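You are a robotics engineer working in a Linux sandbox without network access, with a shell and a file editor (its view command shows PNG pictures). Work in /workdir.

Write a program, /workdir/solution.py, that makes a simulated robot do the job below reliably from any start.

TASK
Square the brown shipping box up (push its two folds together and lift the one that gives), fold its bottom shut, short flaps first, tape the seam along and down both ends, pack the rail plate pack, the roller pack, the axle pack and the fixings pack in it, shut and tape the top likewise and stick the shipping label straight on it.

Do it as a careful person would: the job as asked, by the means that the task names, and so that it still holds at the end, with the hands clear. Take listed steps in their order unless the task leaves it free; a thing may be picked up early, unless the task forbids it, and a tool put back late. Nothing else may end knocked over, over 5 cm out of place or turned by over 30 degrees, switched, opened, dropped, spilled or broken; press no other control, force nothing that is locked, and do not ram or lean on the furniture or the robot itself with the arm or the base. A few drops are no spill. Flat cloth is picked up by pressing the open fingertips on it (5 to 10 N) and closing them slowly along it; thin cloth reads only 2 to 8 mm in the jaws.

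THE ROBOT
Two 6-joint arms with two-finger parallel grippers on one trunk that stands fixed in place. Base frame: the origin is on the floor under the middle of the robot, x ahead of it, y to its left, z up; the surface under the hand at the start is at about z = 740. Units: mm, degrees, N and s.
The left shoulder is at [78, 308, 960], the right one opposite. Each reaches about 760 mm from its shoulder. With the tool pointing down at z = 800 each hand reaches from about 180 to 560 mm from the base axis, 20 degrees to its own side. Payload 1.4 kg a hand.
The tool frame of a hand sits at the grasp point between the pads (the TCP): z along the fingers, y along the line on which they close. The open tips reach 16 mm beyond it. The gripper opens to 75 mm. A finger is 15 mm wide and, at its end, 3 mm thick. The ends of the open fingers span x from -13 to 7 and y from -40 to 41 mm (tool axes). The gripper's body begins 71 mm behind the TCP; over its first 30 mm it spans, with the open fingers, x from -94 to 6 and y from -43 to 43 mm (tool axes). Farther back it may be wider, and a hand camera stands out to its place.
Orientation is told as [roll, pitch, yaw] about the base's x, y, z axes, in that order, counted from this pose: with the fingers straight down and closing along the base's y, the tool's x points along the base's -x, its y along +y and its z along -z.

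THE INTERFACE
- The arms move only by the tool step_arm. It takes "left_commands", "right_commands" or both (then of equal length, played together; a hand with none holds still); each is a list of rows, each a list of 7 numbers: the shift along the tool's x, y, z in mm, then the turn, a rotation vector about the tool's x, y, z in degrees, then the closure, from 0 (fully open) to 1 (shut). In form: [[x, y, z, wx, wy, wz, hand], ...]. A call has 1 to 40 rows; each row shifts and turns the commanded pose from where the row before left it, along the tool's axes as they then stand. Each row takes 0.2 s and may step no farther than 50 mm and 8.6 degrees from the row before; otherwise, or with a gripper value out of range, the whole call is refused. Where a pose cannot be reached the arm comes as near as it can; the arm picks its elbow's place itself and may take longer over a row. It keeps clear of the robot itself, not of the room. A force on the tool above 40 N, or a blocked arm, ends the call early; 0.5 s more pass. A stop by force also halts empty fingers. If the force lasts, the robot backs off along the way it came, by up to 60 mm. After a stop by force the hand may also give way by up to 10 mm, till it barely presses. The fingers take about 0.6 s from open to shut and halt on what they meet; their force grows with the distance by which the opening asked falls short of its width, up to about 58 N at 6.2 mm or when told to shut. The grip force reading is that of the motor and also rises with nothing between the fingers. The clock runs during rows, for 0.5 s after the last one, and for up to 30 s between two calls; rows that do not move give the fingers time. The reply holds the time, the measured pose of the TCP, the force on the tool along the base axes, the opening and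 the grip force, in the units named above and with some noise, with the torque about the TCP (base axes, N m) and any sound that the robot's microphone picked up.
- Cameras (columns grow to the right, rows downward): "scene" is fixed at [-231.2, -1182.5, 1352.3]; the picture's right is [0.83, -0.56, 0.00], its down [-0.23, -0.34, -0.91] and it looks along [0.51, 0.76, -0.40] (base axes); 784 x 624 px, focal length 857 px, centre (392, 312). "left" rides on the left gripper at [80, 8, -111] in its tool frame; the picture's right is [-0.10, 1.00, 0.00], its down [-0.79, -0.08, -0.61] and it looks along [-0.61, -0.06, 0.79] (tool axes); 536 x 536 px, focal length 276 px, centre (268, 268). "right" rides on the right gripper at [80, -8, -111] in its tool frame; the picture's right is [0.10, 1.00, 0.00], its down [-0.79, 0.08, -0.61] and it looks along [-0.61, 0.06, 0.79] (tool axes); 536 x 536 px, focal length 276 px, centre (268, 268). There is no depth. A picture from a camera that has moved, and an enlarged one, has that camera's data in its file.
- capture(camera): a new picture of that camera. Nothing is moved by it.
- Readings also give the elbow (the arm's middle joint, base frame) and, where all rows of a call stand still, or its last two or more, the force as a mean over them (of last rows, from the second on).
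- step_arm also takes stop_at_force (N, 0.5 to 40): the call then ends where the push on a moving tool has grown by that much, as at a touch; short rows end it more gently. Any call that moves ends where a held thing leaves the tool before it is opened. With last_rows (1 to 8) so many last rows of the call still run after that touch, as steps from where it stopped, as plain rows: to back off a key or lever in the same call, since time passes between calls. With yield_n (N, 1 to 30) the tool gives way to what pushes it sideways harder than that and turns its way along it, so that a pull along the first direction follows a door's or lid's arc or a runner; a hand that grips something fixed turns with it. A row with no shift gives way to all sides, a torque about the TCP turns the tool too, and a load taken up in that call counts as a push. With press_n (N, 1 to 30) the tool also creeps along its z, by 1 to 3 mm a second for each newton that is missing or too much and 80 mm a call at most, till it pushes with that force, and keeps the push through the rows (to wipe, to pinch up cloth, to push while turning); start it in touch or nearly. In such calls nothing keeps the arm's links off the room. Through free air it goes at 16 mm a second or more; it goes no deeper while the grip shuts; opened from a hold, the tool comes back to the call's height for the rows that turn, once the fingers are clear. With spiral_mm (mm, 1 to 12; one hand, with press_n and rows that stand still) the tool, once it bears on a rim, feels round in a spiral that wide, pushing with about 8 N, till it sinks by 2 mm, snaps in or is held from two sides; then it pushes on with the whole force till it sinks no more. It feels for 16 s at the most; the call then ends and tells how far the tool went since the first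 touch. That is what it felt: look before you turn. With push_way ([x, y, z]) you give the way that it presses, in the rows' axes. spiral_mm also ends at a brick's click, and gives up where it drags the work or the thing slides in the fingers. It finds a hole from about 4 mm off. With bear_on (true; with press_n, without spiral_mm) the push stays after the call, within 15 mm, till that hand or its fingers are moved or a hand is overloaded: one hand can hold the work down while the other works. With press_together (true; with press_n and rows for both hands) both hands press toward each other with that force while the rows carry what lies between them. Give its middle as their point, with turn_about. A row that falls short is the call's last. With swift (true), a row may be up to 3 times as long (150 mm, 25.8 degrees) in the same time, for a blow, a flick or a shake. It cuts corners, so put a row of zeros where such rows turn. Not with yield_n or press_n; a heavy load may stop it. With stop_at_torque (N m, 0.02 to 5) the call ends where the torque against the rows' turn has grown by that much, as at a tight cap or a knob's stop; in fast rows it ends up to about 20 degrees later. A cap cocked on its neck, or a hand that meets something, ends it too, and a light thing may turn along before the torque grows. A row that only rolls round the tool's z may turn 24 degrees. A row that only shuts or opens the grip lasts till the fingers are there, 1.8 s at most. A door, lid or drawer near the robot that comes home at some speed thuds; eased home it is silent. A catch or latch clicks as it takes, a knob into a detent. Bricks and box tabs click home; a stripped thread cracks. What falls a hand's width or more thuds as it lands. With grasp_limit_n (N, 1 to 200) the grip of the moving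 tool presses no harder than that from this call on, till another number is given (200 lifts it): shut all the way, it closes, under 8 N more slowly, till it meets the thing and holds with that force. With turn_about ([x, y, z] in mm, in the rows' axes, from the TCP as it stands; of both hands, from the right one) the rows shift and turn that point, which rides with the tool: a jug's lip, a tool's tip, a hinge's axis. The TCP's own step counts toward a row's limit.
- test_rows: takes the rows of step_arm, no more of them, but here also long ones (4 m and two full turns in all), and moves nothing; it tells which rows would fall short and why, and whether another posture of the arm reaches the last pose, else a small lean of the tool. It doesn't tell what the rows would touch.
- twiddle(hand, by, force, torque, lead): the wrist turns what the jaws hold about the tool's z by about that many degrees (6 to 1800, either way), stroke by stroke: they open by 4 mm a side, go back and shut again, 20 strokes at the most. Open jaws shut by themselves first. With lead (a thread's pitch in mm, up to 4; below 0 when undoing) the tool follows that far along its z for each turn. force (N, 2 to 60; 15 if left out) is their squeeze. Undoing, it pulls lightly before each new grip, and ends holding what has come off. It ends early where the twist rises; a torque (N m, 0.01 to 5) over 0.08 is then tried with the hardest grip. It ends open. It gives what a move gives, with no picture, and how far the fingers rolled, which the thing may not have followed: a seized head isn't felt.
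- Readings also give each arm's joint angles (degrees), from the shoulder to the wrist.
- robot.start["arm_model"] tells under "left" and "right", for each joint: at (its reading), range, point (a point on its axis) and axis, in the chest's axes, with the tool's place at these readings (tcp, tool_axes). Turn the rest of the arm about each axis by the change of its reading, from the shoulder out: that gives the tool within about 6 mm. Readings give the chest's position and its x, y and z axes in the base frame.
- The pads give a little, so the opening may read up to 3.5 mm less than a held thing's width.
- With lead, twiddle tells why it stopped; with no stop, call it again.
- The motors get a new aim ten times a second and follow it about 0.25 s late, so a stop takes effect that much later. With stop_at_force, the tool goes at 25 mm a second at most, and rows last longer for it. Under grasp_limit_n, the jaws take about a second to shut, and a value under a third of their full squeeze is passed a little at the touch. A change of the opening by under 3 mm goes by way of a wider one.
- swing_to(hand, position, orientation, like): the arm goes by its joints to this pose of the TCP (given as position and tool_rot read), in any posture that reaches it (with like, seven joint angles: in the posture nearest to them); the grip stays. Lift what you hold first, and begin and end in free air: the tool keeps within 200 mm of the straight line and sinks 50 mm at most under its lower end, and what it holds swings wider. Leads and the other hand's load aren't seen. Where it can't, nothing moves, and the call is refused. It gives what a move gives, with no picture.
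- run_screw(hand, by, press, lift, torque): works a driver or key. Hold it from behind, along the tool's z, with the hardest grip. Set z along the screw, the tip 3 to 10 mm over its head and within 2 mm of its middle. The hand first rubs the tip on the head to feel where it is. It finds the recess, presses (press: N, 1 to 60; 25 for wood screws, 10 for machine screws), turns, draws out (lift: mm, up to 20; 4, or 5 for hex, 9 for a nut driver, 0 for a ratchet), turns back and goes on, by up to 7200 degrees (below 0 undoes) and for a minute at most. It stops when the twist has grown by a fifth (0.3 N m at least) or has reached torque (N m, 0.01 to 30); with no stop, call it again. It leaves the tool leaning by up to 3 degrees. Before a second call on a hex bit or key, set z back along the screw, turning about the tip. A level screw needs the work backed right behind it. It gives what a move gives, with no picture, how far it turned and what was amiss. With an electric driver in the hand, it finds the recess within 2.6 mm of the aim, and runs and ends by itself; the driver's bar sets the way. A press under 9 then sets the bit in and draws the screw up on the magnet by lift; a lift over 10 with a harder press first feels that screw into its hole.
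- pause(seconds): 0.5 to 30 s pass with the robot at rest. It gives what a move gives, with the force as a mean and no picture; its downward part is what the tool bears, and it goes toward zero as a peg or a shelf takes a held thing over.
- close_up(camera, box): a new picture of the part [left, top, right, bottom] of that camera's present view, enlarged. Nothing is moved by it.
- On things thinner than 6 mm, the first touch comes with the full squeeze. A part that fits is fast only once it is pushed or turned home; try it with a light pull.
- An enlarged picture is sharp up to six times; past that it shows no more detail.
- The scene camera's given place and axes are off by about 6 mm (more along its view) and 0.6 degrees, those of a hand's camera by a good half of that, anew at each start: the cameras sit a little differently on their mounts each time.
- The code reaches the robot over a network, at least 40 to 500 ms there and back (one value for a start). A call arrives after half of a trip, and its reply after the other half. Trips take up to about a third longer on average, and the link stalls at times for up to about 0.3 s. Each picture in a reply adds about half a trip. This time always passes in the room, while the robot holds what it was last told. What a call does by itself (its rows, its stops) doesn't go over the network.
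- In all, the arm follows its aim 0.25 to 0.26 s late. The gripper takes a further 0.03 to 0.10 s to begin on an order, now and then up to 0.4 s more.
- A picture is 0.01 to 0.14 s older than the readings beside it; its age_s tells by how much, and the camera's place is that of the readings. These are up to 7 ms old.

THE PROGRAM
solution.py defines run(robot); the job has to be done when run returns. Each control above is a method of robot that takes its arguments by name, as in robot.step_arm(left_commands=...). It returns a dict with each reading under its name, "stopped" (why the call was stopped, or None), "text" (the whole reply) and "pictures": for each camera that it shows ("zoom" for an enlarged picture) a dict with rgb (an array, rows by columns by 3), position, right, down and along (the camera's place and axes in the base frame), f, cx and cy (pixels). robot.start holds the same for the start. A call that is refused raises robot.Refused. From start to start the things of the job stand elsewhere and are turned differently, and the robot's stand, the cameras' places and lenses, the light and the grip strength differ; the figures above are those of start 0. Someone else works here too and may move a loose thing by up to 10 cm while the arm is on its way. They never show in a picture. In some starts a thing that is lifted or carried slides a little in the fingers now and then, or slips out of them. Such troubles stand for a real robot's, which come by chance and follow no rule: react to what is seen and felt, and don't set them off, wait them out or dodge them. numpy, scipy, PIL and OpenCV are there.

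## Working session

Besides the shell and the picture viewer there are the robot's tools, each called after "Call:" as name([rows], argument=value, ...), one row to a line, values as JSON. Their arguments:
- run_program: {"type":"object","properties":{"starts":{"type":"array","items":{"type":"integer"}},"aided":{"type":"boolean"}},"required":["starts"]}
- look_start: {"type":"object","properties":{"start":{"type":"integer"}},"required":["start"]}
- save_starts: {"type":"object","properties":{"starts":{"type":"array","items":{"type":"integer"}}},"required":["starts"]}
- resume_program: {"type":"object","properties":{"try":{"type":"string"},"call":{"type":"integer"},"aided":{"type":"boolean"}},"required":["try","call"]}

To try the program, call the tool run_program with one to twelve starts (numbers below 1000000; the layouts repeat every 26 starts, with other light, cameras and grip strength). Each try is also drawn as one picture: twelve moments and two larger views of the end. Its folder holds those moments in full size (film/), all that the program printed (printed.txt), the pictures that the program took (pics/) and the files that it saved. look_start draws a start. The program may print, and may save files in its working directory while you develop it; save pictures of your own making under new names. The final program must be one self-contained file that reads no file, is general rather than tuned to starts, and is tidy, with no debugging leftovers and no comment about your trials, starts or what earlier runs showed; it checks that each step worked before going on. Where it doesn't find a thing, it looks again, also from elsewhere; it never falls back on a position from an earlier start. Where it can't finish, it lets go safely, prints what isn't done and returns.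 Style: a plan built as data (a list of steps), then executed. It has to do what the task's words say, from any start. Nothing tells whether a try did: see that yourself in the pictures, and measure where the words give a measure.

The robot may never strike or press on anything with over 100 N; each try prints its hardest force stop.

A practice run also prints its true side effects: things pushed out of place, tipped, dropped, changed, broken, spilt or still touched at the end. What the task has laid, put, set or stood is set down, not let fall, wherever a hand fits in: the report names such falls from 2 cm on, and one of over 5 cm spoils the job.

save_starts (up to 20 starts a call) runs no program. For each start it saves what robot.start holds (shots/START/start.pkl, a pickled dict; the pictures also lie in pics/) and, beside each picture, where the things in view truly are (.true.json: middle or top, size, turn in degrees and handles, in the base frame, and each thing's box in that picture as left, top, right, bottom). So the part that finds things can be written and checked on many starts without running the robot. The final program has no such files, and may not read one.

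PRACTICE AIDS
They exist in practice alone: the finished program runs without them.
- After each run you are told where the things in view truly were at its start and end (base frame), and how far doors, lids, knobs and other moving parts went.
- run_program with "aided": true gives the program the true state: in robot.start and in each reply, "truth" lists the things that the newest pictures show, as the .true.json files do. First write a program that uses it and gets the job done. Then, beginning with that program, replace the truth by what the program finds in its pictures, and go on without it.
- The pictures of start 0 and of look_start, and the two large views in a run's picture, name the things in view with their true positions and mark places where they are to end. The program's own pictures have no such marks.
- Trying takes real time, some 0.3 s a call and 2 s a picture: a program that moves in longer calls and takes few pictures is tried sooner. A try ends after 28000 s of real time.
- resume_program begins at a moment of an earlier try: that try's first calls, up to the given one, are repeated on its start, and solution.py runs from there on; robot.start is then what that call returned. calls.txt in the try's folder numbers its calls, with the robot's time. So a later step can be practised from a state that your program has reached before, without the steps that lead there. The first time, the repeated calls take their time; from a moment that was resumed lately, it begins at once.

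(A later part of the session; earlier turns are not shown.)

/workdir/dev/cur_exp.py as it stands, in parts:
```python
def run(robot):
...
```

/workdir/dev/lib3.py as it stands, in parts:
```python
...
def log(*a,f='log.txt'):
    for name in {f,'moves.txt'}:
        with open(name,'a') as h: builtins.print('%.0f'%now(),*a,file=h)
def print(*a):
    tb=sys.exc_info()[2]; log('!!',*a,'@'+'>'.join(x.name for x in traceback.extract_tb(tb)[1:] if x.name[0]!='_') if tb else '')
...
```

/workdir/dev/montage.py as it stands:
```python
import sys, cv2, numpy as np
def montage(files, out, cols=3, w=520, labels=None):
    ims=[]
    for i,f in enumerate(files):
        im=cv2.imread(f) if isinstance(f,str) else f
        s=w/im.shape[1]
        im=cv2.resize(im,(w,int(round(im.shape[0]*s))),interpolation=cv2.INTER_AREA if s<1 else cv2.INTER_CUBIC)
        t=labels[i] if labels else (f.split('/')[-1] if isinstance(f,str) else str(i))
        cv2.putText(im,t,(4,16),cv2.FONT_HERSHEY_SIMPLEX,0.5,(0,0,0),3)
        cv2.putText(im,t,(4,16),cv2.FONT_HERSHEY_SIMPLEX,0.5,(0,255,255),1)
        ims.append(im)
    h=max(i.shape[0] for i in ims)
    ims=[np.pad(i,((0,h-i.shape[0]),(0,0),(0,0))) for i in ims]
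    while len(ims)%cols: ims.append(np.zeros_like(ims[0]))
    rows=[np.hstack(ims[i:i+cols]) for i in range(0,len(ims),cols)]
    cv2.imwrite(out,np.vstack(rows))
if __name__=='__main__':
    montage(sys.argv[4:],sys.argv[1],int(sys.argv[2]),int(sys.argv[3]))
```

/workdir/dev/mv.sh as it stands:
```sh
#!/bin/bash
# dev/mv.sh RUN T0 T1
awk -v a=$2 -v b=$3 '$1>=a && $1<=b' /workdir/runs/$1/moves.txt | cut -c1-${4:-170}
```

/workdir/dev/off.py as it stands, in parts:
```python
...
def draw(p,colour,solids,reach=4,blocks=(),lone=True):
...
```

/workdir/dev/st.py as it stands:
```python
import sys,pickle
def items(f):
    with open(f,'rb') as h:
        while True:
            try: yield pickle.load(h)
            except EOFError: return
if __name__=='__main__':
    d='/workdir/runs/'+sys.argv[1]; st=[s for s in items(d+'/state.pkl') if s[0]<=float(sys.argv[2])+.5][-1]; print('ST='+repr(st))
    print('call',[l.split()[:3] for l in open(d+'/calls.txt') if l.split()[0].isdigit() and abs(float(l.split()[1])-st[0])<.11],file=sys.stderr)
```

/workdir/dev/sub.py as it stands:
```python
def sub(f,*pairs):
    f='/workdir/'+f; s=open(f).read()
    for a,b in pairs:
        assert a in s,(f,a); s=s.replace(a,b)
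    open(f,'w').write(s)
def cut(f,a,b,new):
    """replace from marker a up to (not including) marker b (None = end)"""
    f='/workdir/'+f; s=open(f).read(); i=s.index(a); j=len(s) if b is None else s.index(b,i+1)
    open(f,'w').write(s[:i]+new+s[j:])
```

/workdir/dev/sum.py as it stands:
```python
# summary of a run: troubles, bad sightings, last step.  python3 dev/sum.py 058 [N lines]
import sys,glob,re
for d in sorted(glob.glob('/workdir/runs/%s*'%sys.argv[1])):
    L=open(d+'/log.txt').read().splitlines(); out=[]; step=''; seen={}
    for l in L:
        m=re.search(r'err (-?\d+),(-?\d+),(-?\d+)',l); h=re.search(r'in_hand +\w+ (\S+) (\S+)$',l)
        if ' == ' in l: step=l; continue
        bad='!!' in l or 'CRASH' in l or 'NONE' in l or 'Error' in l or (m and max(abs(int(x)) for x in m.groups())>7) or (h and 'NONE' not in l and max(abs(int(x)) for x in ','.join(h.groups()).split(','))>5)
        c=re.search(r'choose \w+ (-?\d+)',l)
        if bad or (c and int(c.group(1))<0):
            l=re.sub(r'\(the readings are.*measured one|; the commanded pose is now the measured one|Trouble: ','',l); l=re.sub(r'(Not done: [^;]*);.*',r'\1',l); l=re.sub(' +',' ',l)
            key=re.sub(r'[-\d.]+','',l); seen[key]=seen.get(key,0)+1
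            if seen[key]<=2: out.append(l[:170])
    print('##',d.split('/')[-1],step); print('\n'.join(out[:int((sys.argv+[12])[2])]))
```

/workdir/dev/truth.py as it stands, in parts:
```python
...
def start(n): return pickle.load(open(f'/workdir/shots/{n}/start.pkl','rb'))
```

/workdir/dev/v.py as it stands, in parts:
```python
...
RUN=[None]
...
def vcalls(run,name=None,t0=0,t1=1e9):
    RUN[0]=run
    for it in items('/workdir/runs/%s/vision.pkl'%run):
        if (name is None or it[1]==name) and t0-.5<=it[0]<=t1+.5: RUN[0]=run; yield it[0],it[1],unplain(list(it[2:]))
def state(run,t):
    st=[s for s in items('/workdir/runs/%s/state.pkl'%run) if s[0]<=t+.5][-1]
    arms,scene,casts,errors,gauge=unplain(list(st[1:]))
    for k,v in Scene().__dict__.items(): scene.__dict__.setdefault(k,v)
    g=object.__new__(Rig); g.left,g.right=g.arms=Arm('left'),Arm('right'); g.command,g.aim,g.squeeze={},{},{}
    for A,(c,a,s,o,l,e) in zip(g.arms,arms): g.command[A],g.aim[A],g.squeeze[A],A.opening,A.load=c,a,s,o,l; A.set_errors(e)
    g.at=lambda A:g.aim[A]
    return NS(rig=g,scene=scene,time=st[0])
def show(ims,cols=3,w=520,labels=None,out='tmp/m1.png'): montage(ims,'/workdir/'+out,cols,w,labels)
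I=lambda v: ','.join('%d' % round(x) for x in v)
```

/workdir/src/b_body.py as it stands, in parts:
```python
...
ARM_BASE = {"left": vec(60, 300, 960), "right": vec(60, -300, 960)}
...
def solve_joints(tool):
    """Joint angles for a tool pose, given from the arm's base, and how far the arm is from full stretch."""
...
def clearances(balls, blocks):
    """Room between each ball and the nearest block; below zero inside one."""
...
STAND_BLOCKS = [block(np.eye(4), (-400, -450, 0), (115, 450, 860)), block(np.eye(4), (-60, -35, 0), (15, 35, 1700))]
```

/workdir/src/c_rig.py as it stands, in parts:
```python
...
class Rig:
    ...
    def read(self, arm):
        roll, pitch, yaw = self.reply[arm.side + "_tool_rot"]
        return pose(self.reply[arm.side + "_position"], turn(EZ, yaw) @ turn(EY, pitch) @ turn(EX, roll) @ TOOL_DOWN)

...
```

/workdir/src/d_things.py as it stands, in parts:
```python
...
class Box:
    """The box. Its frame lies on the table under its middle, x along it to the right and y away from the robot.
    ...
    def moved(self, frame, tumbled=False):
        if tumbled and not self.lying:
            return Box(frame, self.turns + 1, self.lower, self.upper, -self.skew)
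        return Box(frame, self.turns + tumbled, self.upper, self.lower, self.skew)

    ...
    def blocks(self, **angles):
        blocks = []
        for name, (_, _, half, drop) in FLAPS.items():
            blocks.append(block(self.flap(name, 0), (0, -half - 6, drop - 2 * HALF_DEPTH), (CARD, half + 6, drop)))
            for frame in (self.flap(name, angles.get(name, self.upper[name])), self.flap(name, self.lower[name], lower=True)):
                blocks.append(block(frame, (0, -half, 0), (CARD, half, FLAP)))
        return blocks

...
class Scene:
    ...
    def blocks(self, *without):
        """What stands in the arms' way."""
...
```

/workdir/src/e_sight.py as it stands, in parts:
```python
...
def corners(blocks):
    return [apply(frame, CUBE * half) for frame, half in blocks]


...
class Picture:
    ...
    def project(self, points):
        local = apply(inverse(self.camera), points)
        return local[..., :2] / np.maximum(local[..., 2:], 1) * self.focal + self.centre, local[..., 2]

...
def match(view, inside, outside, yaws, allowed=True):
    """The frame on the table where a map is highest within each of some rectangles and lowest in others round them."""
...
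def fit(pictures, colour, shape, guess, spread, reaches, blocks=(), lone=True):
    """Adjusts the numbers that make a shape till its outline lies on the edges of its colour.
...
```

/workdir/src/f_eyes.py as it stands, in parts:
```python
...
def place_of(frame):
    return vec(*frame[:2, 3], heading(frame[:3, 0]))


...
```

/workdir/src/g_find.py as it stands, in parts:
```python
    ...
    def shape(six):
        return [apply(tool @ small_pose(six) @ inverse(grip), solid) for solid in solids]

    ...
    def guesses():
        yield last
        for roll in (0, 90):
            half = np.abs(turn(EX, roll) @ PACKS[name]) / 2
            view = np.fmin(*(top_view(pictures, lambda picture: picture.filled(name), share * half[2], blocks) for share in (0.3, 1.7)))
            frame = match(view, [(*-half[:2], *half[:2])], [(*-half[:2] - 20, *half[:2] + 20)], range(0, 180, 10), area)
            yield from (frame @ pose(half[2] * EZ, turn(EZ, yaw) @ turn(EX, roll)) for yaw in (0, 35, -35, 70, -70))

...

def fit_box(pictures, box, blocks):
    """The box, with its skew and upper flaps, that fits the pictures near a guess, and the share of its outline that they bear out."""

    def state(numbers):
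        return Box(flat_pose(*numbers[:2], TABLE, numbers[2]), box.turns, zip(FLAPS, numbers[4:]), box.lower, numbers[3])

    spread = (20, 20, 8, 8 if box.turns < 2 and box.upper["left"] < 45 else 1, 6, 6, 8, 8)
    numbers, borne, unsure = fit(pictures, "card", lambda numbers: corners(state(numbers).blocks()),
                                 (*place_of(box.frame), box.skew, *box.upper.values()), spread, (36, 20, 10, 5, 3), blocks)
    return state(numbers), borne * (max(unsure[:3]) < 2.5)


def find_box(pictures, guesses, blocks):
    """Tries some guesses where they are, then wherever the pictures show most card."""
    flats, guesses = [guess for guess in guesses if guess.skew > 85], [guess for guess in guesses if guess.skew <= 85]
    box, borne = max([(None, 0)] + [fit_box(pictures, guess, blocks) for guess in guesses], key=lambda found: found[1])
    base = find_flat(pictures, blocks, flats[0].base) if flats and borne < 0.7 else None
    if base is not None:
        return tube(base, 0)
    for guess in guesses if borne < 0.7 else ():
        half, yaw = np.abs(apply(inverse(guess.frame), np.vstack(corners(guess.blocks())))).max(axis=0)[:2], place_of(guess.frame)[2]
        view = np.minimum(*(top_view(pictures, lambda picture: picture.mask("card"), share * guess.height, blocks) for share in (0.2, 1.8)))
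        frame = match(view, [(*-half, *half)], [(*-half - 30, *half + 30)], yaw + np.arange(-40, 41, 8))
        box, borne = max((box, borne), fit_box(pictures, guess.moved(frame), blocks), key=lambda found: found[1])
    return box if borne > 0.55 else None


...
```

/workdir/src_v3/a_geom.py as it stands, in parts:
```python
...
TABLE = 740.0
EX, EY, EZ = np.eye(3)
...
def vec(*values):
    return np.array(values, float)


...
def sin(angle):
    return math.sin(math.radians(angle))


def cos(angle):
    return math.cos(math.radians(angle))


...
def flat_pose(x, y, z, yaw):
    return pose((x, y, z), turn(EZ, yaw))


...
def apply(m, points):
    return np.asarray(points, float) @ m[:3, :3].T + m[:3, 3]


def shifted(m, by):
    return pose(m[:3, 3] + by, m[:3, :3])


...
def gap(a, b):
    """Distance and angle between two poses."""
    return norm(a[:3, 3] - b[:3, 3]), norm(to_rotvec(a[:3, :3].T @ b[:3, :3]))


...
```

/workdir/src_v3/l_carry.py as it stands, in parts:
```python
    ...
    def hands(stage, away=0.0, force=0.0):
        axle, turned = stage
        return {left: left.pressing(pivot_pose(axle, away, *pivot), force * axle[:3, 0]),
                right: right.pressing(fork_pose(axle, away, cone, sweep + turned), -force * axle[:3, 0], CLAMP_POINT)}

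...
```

```bash
cd /workdir; cat runs/059*/moves.txt | cut -c1-170; python3 dev/montage.py tmp/m1.png 4 330 $(ls runs/059*/pics/*zoom.png | tail -7)
```

```text
524   box 2 T2 395,-20,-91 s-2 0,-1,2,1 err 4,-1,0 q0.83/0.9 W87 b91/90/90/90 t1/0/0/0
528 run L -124,0,94 F-5,-2,0 R 125,1,88 F7,0,0 | W87 b91/?/90/90 t1/0/0/0 r180 391,-18,830,-92
530 run L -125,-3,190 F-6,1,-1 R 124,-1,182 F6,0,-1 | 390,-18,925,-91
530 fork 0.0 -1,0,1 -1.1133629401055476
531 run L -126,-5,191 F-6,0,0 R 123,0,184 F7,1,-1 | r186 395,-15,916,-87
531 fork 15.0 0,0,0 -0.33365823214451584
533 run L -129,-4,191 F-6,-1,-1 R 121,0,186 F8,1,-1 | 394,-12,914,-89
533 fork 30.0 0,0,0 -0.14973968596462534
535 run L -133,-4,192 F-7,-1,0 R 117,-3,184 F7,-2,0 | 392,-8,912,-90
535 fork 45.0 0,0,0 -0.543056284643831
536 run L -137,-2,192 F-5,-2,-1 R 113,-4,184 F6,0,0 | t0/0/0/0 390,-4,913,-91
536 fork 60.0 0,0,1 -0.9600145354827411
538 run L -140,-1,192 F-6,0,-1 R 110,-6,184 F7,1,-2 | 388,-1,915,-93
538 fork 75.0 1,0,1 -0.9079910558037053
539 run L -145,-1,190 F-6,0,-1 R 105,-7,186 F6,-1,0 | 388,3,917,-93
539 fork 90.0 1,0,1 -1.079396121214
```

View /workdir/tmp/m1.png

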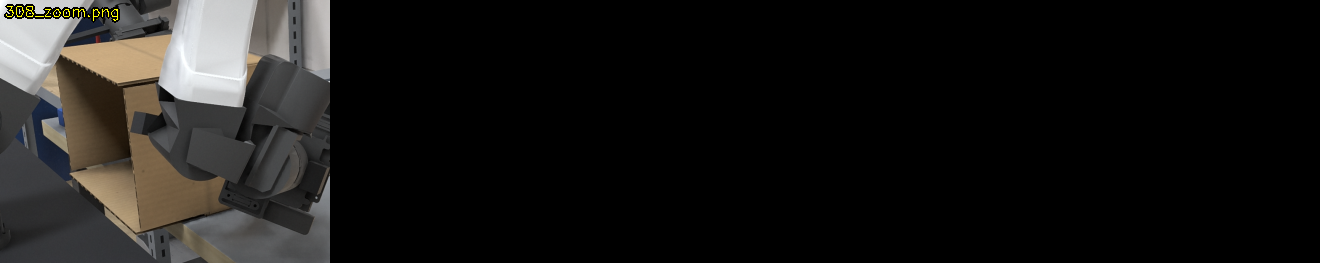

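```bash
cd /workdir && cat > tmp/a.py <<'EOF'
exec(open('dev/v.py').read())
import re
for d in sorted(glob.glob('runs/05[78]*')):
    L=open(d+'/moves.txt').read().splitlines(); run=d.split('/')[1]; T=None
    for i,l in enumerate(L):
        m=re.search(r'box \d+ T(\d)',l)
        if m: T=m.group(1)
        m=re.match(r'(\d+) carry_box L (\S+) F(\S+) R (\S+) F(\S+) .* (\S+)$',l)
        if m and int(m.group(2).split(',')[2])>180:
            nxt=[re.search(r'box \d+ (T\d|NONE)',x) for x in L[i:i+6]]; nxt=[x.group(1) for x in nxt if x]
            j=state(run,int(m.group(1))); g=j.rig; goal=j.scene.doubts[1]; F=goal.frame
            la=F[:3,:3].T@g.aim[g.left][:3,:3]; ra=F[:3,:3].T@g.aim[g.right][:3,:3]
            print(run[-2:],m.group(1),'T'+T,nxt[0],'F',m.group(3),m.group(5),'mid',m.group(6),'goal',I(place_of(F)),'left z·u %.2f x·u %.2f'%(la[0,2],la[0,0]),'right z·u %.2f'%ra[0,2])
EOF
python3 tmp/a.py
```

```text
28 257 T0 T1 F -7,-1,-1 5,-1,0 mid 361,-19,926,-88 goal 365,-20,-92 left z·u 0.83 x·u 0.02 right z·u -0.79
39 225 T0 T1 F -4,-5,-1 5,-1,-1 mid 388,-22,924,-88 goal 397,-20,-92 left z·u 0.83 x·u 0.06 right z·u -0.89
42 216 T0 T1 F -5,0,-1 7,0,-1 mid 392,-21,926,-88 goal 397,-20,-92 left z·u 0.83 x·u 0.01 right z·u -0.77
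48 237 T0 T1 F -5,-1,-1 5,-3,0 mid 358,-21,924,-86 goal 365,-20,-92 left z·u 0.83 x·u 0.01 right z·u -0.78
31 269 T0 T1 F -6,0,-1 8,1,-1 mid 359,-22,924,-88 goal 365,-20,-92 left z·u 0.84 x·u -0.02 right z·u -0.81
31 554 T1 T2 F -7,-1,0 7,-1,-1 mid 359,-21,925,-90 goal 365,-20,-92 left z·u 0.83 x·u 0.09 right z·u -0.79
31 580 T2 T2 F -7,-1,-1 7,-3,0 mid 376,-2,918,-92 goal 380,0,-92 left z·u 0.83 x·u 0.10 right z·u -0.72
31 633 T2 NONE F 0,0,0 0,-1,1 mid 380,-5,828,-102 goal 380,0,-92 left z·u 0.75 x·u 0.44 right z·u -0.72
31 693 T2 T3 F -7,1,0 5,-3,0 mid 318,-4,876,-98 goal 380,0,-92 left z·u 0.74 x·u 0.44 right z·u -0.72
32 242 T0 T1 F -4,-1,0 5,-5,-1 mid 388,-22,924,-86 goal 397,-20,-92 left z·u 0.83 x·u 0.02 right z·u -0.78
32 510 T1 T2 F -6,-1,-1 5,-1,-1 mid 391,-18,930,-90 goal 397,-20,-92 left z·u 0.82 x·u 0.14 right z·u -0.80
32 532 T2 T2 F -5,-3,-2 6,-2,-1 mid 392,2,916,-93 goal 397,0,-92 left z·u 0.85 x·u 0.05 right z·u -0.73
32 568 T2 T2 F -6,-3,-2 6,-2,0 mid 394,3,918,-93 goal 397,0,-92 left z·u 0.85 x·u 0.11 right z·u -0.73
32 604 T2 T2 F -7,1,-1 8,3,-1 mid 393,4,918,-93 goal 397,0,-92 left z·u 0.85 x·u 0.11 right z·u -0.73
32 640 T2 T2 F -5,0,-1 5,1,0 mid 393,3,920,-93 goal 397,0,-92 left z·u 0.84 x·u 0.14 right z·u -0.73
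33 292 T0 T1 F -6,0,0 6,-1,0 mid 361,-21,926,-89 goal 365,-20,-92 left z·u 0.85 x·u 0.06 right z·u -0.91
33 584 T1 T2 F -6,-1,-2 4,-3,-1 mid 362,-20,926,-90 goal 365,-20,-92 left z·u 0.83 x·u 0.11 right z·u -0.87
33 608 T2 T3 F -6,1,-1 6,-3,-1 mid 367,-19,930,-94 goal 365,-20,-92 left z·u 0.86 x·u -0.04 right z·u -0.79
34 337 T0 NONE F 1,1,0 0,-1,1 mid 363,-121,826,-98 goal 365,-20,-92 left z·u 0.83 x·u 0.11 right z·u -0.72
34 392 T0 T1 F -5,0,1 7,0,-1 mid 360,-21,924,-88 goal 365,-20,-92 left z·u 0.83 x·u 0.15 right z·u -0.77
34 738 T1 T2 F -7,1,-1 5,-4,0 mid 361,-20,928,-91 goal 365,-20,-92 left z·u 0.83 x·u 0.09 right z·u -0.81
34 767 T2 T2 F -6,-1,-1 6,-3,-1 mid 360,1,916,-93 goal 365,0,-92 left z·u 0.84 x·u 0.10 right z·u -0.72
34 813 T2 T2 F -7,1,0 5,-4,-2 mid 358,1,916,-93 goal 365,0,-92 left z·u 0.84 x·u 0.10 right z·u -0.73
34 858 T2 T2 F -5,-2,-1 6,-2,0 mid 357,1,918,-93 goal 365,0,-92 left z·u 0.84 x·u 0.10 right z·u -0.73
34 903 T2 T2 F -6,0,-1 7,-5,0 mid 358,1,916,-93 goal 365,0,-92 left z·u 0.84 x·u 0.10 right z·u -0.73
35 297 T0 T1 F -6,-1,0 6,-2,0 mid 357,-21,924,-87 goal 365,-20,-92 left z·u 0.82 x·u 0.06 right z·u -0.87
35 569 T1 NONE F -5,0,-1 6,-3,4 mid 349,-21,910,-92 goal 365,-20,-92 left z·u 0.84 x·u 0.10 right z·u -0.72
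```

```bash
cd /workdir
cat > tmp/a.py <<'EOF'
exec(open('dev/v.py').read())
j=state('058_start29',143); L=j.rig.left; T=shifted(j.rig.command[L],-12*EZ)
print(solve_joints(shifted(T,-ARM_BASE['left'])),T[:3,3],apply(T,(88,0,-120)),L.errors)
T=shifted(j.rig.aim[L],-12*EZ); b,sp=L.shape(T); c=clearances(b,STAND_BLOCKS); print(sp,c.min(),c.argmin(),b[c.argmin()])
st=pickle.load(open('shots/3/start.pkl','rb')); print([(x['at'],x['range']) for x in st['arm_model']['left']['joints']] if 'joints' in st['arm_model']['left'] else st['arm_model']['left'])
EOF
python3 tmp/a.py; dev/mv.sh 058_start34 203 226; dev/mv.sh 058_start35 176 195; grep -A3 "== look_again" runs/058_start3[45]/log.txt | grep box | head -8 | cut -c1-150; grep -c "" runs/058_start3?/log.txt; grep "board\|choose" runs/058_start3[1345]/log.txt | cut -c10-80 | sort | uniq | head -30
```

```text
(array([ 18.9,  16.7, 143.2,  13.5,  -3.3,  27.1]), 295.59863260855855) [269.5 382.8 759.2] [168.  397.5 867. ] [-0.  -0.5  0.6  0.5  1.3 -9.1 -0.3  1.  -2.4  0.  -1.5 -0.  -1.5  1.3  5.6 -0.2  0.2  0.1]
31.498383282064907 28.84790503053039 25 [162.1 376.8 868.6  19. ]
{'at': [29.91, 14.19, 0.0, 81.52, 84.11, 90.12, 29.77], 'range': [[-148.0, 173.0], [-88.0, 118.0], [0.0, 0.0], [2.0, 175.0], [-88.0, 88.0], [2.0, 178.0], [-118.0, 118.0]], 'point': [[60.0, 300.0, -40.9], [77.3, 290.0, 0.0], [77.3, 290.0, 0.0], [133.4, 257.7, 255.9], [349.9, 133.2, 291.3], [384.4, 113.4, 217.4], [350.3, 133.1, 182.0]], 'axis': [[0.0, 0.0, -1.0], [0.4987, 0.8668, 0.0], [0.0, 0.0, 0.0], [0.4987, 0.8668, 0.0], [0.4987, 0.8668, 0.0], [0.8668, -0.4987, 0.0033], [-0.0039, -0.0002, 1.0]], 'slides': [False, False, False, False, False, False, False], 'tcp': [306.8, 133.2, 50.8], 'tool_axes': [[-1.0, 0.0025, -0.0039], [0.0025, 1.0, 0.0002], [0.0039,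 0.0002, -1.0]]}
209 travel L -225,1,55 F0,0,0 | b0/?/0/0 t0/?/0/0
212 travel R 222,1,65 F0,1,0 | b0/0/0/? t0/0/0/?
212   box 3 T0 418,-326,-83 s88 0,0,0,0 err 0,0,0 q0.85/0.5 W2 b0/0/0/? t0/0/0/?
218 square_bo L -128,1,6 F-2,-3,1 R 302,-1,1 F3,1,1 | t0/0/?/?
221 squeeze L -121,-2,3 F-15,-1,6 R 283,-2,22 F11,1,0 | 416,-322,758,-84
224 squeeze L -124,-2,2 F-4,1,4 R 263,15,127 F11,3,2 | b0/0/0/0 424,-310,810,-81
224 !! Trouble: the fold has not risen with the fingers @square_box>raise_to
224 == let_go (334)
176 set_pack_ L -639,-22,51 F0,0,-1 
176   pack 2 axle 507,349,6 err 1,-2,0 q1.00/1.5
176 == square_box (286)
176   choose left 10 5,8
176   choose right 7 0,12,0,0
182 travel L -229,1,55 F0,5,0 | t0/?/0/0
184 travel R 223,3,65 F0,0,0 | b0/0/0/? t0/0/0/? 422,-285,747,-100
184   box 3 T0 422,-287,-99 s88 0,0,0,0 err 0,-1,0 q0.95/0.4 W2 b0/0/0/? t0/0/0/?
188 square_bo L -139,1,23 F-4,-2,6 R 300,2,2 F0,0,0 
192 squeeze L -128,3,24 F-16,-5,13 R 211,-33,19 F3,0,-1 | b0/0/?/0 t0/0/?/0 422,-208,752,-108
194 squeeze L -131,1,30 F-8,-5,15 R 207,-3,114 F0,1,-1 | b0/?/?/0 t0/0/0/0 422,-209,747,-107
194 !! Trouble: the fold has not risen with the fingers @square_box>raise_to
194 == let_go (310)
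runs/058_start34/log.txt-234   box 3 T0 429,-322,-82 s88 0,3,-1,-1 err 4,0,-1 q0.22/1.2 W2 b0/0/0/0 t?/0/0/?
runs/058_start34/log.txt-364   box 3 T0 351,-199,-104 s-3 11,1,1,9 err 3,0,0 q0.86/0.4 W93 b0/0/0/? t?/0/0/0
runs/058_start34/log.txt-784   box 3 T2 367,-2,-92 s-2 5,3,0,5 err 3,-4,-1 q0.85/0.6 W87 b91/90/90/90 t0/0/?/0
runs/058_start34/log.txt-829   box 3 T2 366,-3,-91 s-2 6,3,0,5 err 3,-4,-1 q0.86/0.6 W87 b91/90/90/90 t0/0/?/0
runs/058_start34/log.txt-875   box 3 T2 366,-1,-91 s-2 5,4,0,5 err 3,-4,0 q0.84/0.6 W87 b91/90/89/90 t0/0/?/0
runs/058_start34/log.txt-920   box 3 T2 368,-1,-91 s-2 5,3,0,5 err 3,-3,-1 q0.85/0.6 W87 b91/90/89/90 t0/0/?/0
runs/058_start35/log.txt-202   box 3 T0 423,-210,-107 s88 0,0,0,0 err 0,-1,0 q0.89/0.4 W2 b?/0/0/? t?/0/0/?
runs/058_start35/log.txt-610   box 3 NONE q0.14/2.6 []
runs/058_start31/log.txt:115
runs/058_start32/log.txt:97
runs/058_start33/log.txt:108
runs/058_start34/log.txt:125
runs/058_start35/log.txt:72
start31/log.txt:61   board 596,-240,6 edges 212,396
start33/log.txt:189   choose right 0 3,25,5,0
start33/log.txt:613   choose left 4 7,10,10,-8,8
start33/log.txt:647   choose left 3 9,14,1,-2,2
start33/log.txt:69   board 620,-352,0 edges 212,396
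start34/log.txt:234   choose right 5 0,10,10,-5
start34/log.txt:76   board 624,-340,9 edges 216,400
start35/log.txt:67   board 756,-240,0 edges 260,400
```

```bash
cd /workdir && cat > tmp/a.py <<'EOF'
exec(open('dev/v.py').read())
ims=[]
_,_,(pics,guesses,blocks)=list(vcalls('058_start31','find_box',700,730))[-1]
print([(g.turns,I(place_of(g.frame)),I(g.upper.values()),I(g.lower.values()),g.skew) for g in guesses])
b=Box(flat_pose(299,14,740,-102),3,None,guesses[0].lower)
print(fit_box(pics,b,blocks)[1])
for p in (pics[0],pics[4],pics[5]):
    im=draw(p,'card',corners(b.blocks()),4,blocks)
    for s in corners(STAND_BLOCKS[:1]):
        for i in range(8):
            for k in (1,2,4):
                if i&k:
                    uv,d=p.project(np.linspace(s[i],s[i-k],200)); 
                    for q in uv[d>30]: cv2.circle(im,tuple(np.int32(np.clip(q,-99,9999)).tolist()),1,(0,255,0),-1)
    ims.append(im)
show(ims,3,480)
EOF
python3 tmp/a.py
```

```text
[(3, '322,15,-89', '6,0,9,-1', '90,90,98,89', -2.620857614617073)]
0.7279480037140205
```

View /workdir/tmp/m1.png

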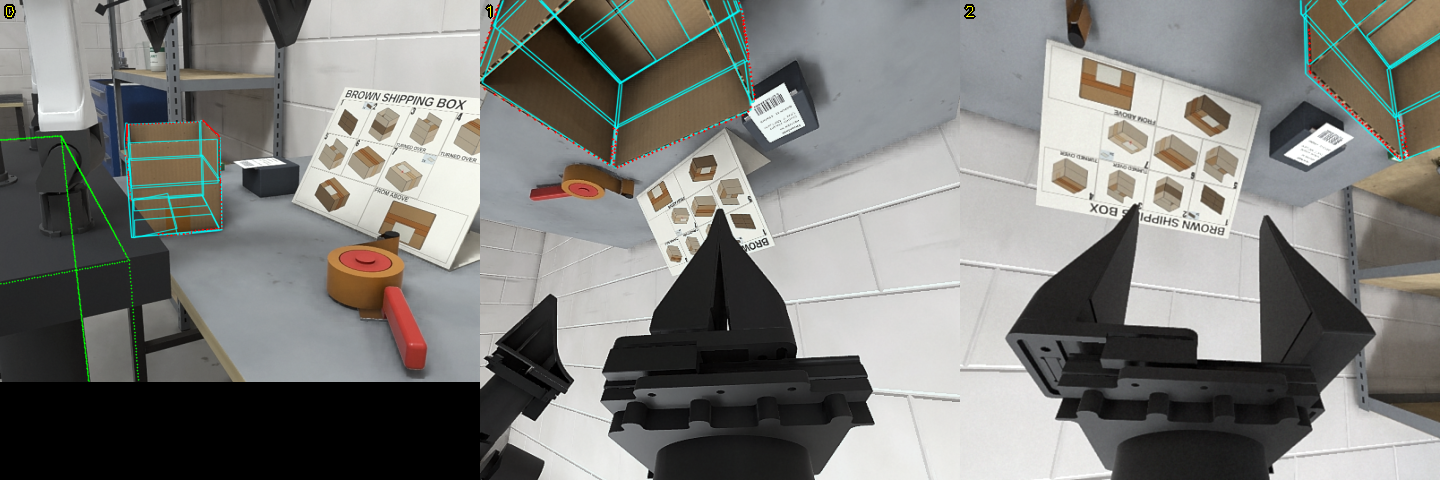

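```bash
cd /workdir && python3 - <<'EOF'
import sys; sys.path.insert(0,'dev')
from sub import *
cut('src/g_find.py','def fit_box','def find_box','''def fit_box(pictures, box, blocks):
    """The box, with its skew and half-open flaps, that fits the pictures near a guess, and the share of its outline that they bear out."""
    ajar = [name for name, angle in box.upper.items() if 5 < angle < 85]

    def state(numbers):
        return Box(flat_pose(*numbers[:2], TABLE, numbers[2]), box.turns, {**box.upper, **dict(zip(ajar, numbers[4:]))}, box.lower, numbers[3])

    numbers, borne, unsure = fit(pictures, "card", lambda numbers: corners(state(numbers).blocks()),
                                 (*place_of(box.frame), box.skew, *(box.upper[name] for name in ajar)),
                                 (30, 30, 10, 1 if box.turns else 8, *[10] * len(ajar)), (50, 32, 20, 10, 5, 3), blocks)
    return state(numbers), borne * (max(unsure[:3]) < 2)


''')
EOF
cat > dev/boxset.py <<'EOF'
exec(open('/workdir/dev/v.py').read())
import re
def boxset(run):
    L=[l for l in open('/workdir/runs/%s/log.txt'%run) if re.match(r'\d+ +box ',l)]; G=None
    for (t,_,(pics,guesses,blocks,*_)),l in zip(vcalls(run,'find_box'),L):
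        m=re.search(r'T(\d) (\S+) s(\S+) \S+ err (\S+)',l)
        if not m: continue
        true=vec(*map(int,m.group(2).split(',')))-vec(*map(int,m.group(4).split(',')))
        g=[g for g in guesses if g.turns==int(m.group(1))][0]
        if g.skew>30: continue
        for d in (g.upper,g.lower):
            for k in d: d[k]=min((0.,53.,90.),key=lambda a:abs(a-d[k]))
        g.skew=2.3 if g.turns<2 else -2.3
        yield t,pics,g,blocks,true,m.group(4)
EOF
cat > tmp/a.py <<'EOF'
exec(open('dev/boxset.py').read())
rng=np.random.default_rng(0)
for run in sys.argv[1:]:
    o=[]
    for t,pics,g,blocks,true,old in boxset(run):
        b,q=fit_box(pics,g,blocks); a=rng.uniform(0,360)
        f=find_box(pics,[g.moved(g.frame@flat_pose(80*cos(a),80*sin(a),0,rng.uniform(-20,20)))],blocks)
        o.append('%d:T%d/%d %s s%d q%d %s'%(t,g.turns,len(pics),I(place_of(b.frame)-true),b.skew,q*100,'NONE' if f is None else '' if gap(f.frame,b.frame)[0]<4 else 'BAD'+I(place_of(f.frame)-true)))
    print(run,' | '.join(o))
p=pics[0]
EOF
python3 tmp/a.py 058_start33 > tmp/o1 & python3 tmp/a.py 058_start31; wait; cat tmp/o1; cat > tmp/b.py <<'EOF'
exec(open('dev/v.py').read())
_,_,(pics,guesses,blocks)=list(vcalls('058_start31','find_box',720,730))[-1]; p=pics[0]
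for px in ((274,411),(277,488)):
    r=p.camera[:3,:3]@np.append((vec(*px)-p.centre)/p.focal,1); e=p.camera[:3,3]; print(e+r*(-450-e[1])/r[1], e+r*(860-e[2])/r[2])
EOF
python3 tmp/b.py
```

```text
058_start31 248:T0/3 3,0,0 s1 q79  | 259:T0/2 5,-4,0 s1 q85  | 272:T1/2 -8,2,-8 s1 q58 BAD4,-3,-1 | 284:T1/3 3,2,0 s2 q75  | 293:T1/3 2,-3,-2 s2 q78  | 306:T1/3 3,2,0 s2 q69 NONE | 328:T1/3 2,1,1 s1 q64 NONE | 339:T1/2 3,-2,0 s1 q83  | 349:T1/2 3,0,0 s1 q93  | 361:T1/2 1,1,0 s2 q78  | 408:T1/2 2,0,-1 s0 q87  | 455:T1/2 -1,0,1 s2 q60  | 520:T1/2 1,-1,0 s1 q77 NONE | 530:T1/2 4,-1,0 s1 q69  | 540:T1/2 3,-2,0 s1 q80 NONE | 545:T1/3 3,-1,0 s0 q87  | 558:T2/3 1,-4,-2 s-2 q66  | 571:T2/2 9,-6,3 s-2 q46 NONE | 585:T2/2 0,-3,-2 s-3 q71  | 593:T2/3 3,-3,0 s-2 q73  | 618:T2/3 4,-2,0 s-2 q73  | 648:T2/3 2,-2,0 s-2 q81  | 652:T2/3 2,-3,-1 s-2 q80 NONE | 670:T2/3 2,-3,0 s-2 q75 NONE | 679:T2/1 4,0,1 s-1 q82  | 683:T2/3 6,6,0 s-2 q0 NONE | 698:T3/2 39,-2,5 s-2 q26 BAD6,7,0
058_start33 251:T0/3 5,-1,0 s2 q75  | 264:T0/2 4,0,0 s1 q86  | 276:T0/2 3,1,0 s-2 q80  | 282:T0/3 2,-2,-1 s-1 q88  | 296:T1/3 -1,-1,-3 s1 q74  | 308:T1/3 3,4,-1 s1 q77 NONE | 333:T1/3 3,3,-1 s2 q67 NONE | 346:T1/2 4,-2,-1 s1 q87  | 357:T1/2 3,2,0 s1 q81  | 371:T1/2 2,2,-1 s1 q80  | 424:T1/2 3,2,-1 s0 q83  | 454:T1/2 -1,1,2 s3 q60  | 527:T1/2 1,-2,0 s1 q78 NONE | 556:T1/2 3,1,0 s1 q87  | 567:T1/2 3,-2,-1 s1 q94 NONE | 573:T1/3 2,0,-1 s1 q88 NONE | 588:T2/3 2,-1,0 s-1 q79  | 597:T2/2 3,-7,1 s-3 q86  | 613:T3/2 2,-9,0 s-3 q81  | 632:T3/2 2,1,0 s-2 q82  | 666:T3/2 1,-1,-1 s-2 q76 NONE | 702:T3/2 2,0,-1 s-2 q74  | 735:T3/3 4,2,-1 s-2 q0 NONE | 760:T3/3 5,6,0 s-3 q61 NONE | 784:T3/3 5,3,-1 s-3 q63  | 795:T3/3 3,1,-1 s-2 q80 NONE | 806:T3/3 4,7,-1 s-3 q54 NONE | 830:T3/3 5,3,-1 s-2 q63 NONE | 841:T3/3 3,1,-1 s-2 q81  | 852:T3/3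 4,7,-1 s-3 q61 NONE | 878:T3/3 4,3,-1 s-3 q62  | 889:T3/3 3,1,-1 s-2 q80  | 900:T3/3 4,6,-1 s-3 q58 NONE | 926:T3/3 5,3,-1 s-3 q63 NONE | 937:T3/3 4,2,-1 s-2 q81 NONE
[ 158.9 -450.   862.5] [ 160.4 -444.4  860. ]
[ 158.2 -450.   802.6] [ 131.5 -548.9  860. ]
```

```bash
cd /workdir && cat > tmp/a.py <<'EOF'
exec(open('dev/boxset.py').read())
ims=[]
for run,ts in (('058_start33',(613,806)),('058_start31',(272,))):
    for t,pics,g,blocks,true,old in boxset(run):
        if int(t) in ts:
            b=g.moved(flat_pose(true[0]+3,true[1],740,true[2]))
            for p in pics: ims.append(draw(p,'card',corners(b.blocks()),12,blocks))
show(ims,4,400)
EOF
python3 tmp/a.py; grep calib runs/058*/log.txt
```

```text
runs/058_start29/log.txt:67 calibrated q0.94/5.1 -1,0 1,1,-9,0 -1,1,0,0
runs/058_start31/log.txt:61 calibrated q0.95/5.0 2,1 1,1,-2,4 -2,-1,-2,-4
runs/058_start32/log.txt:61 calibrated q0.89/5.2 2,2 2,-1,-1,12 0,-1,-3,0
runs/058_start33/log.txt:69 calibrated q0.92/5.4 0,4 4,0,-2,16 -8,-2,-3,-28
runs/058_start34/log.txt:76 calibrated q0.96/5.0 -3,-2 0,-1,1,7 -5,-1,3,-14
runs/058_start35/log.txt:67 calibrated q0.94/5.0 0,-2 1,-1,-2,5 0,2,1,4
```

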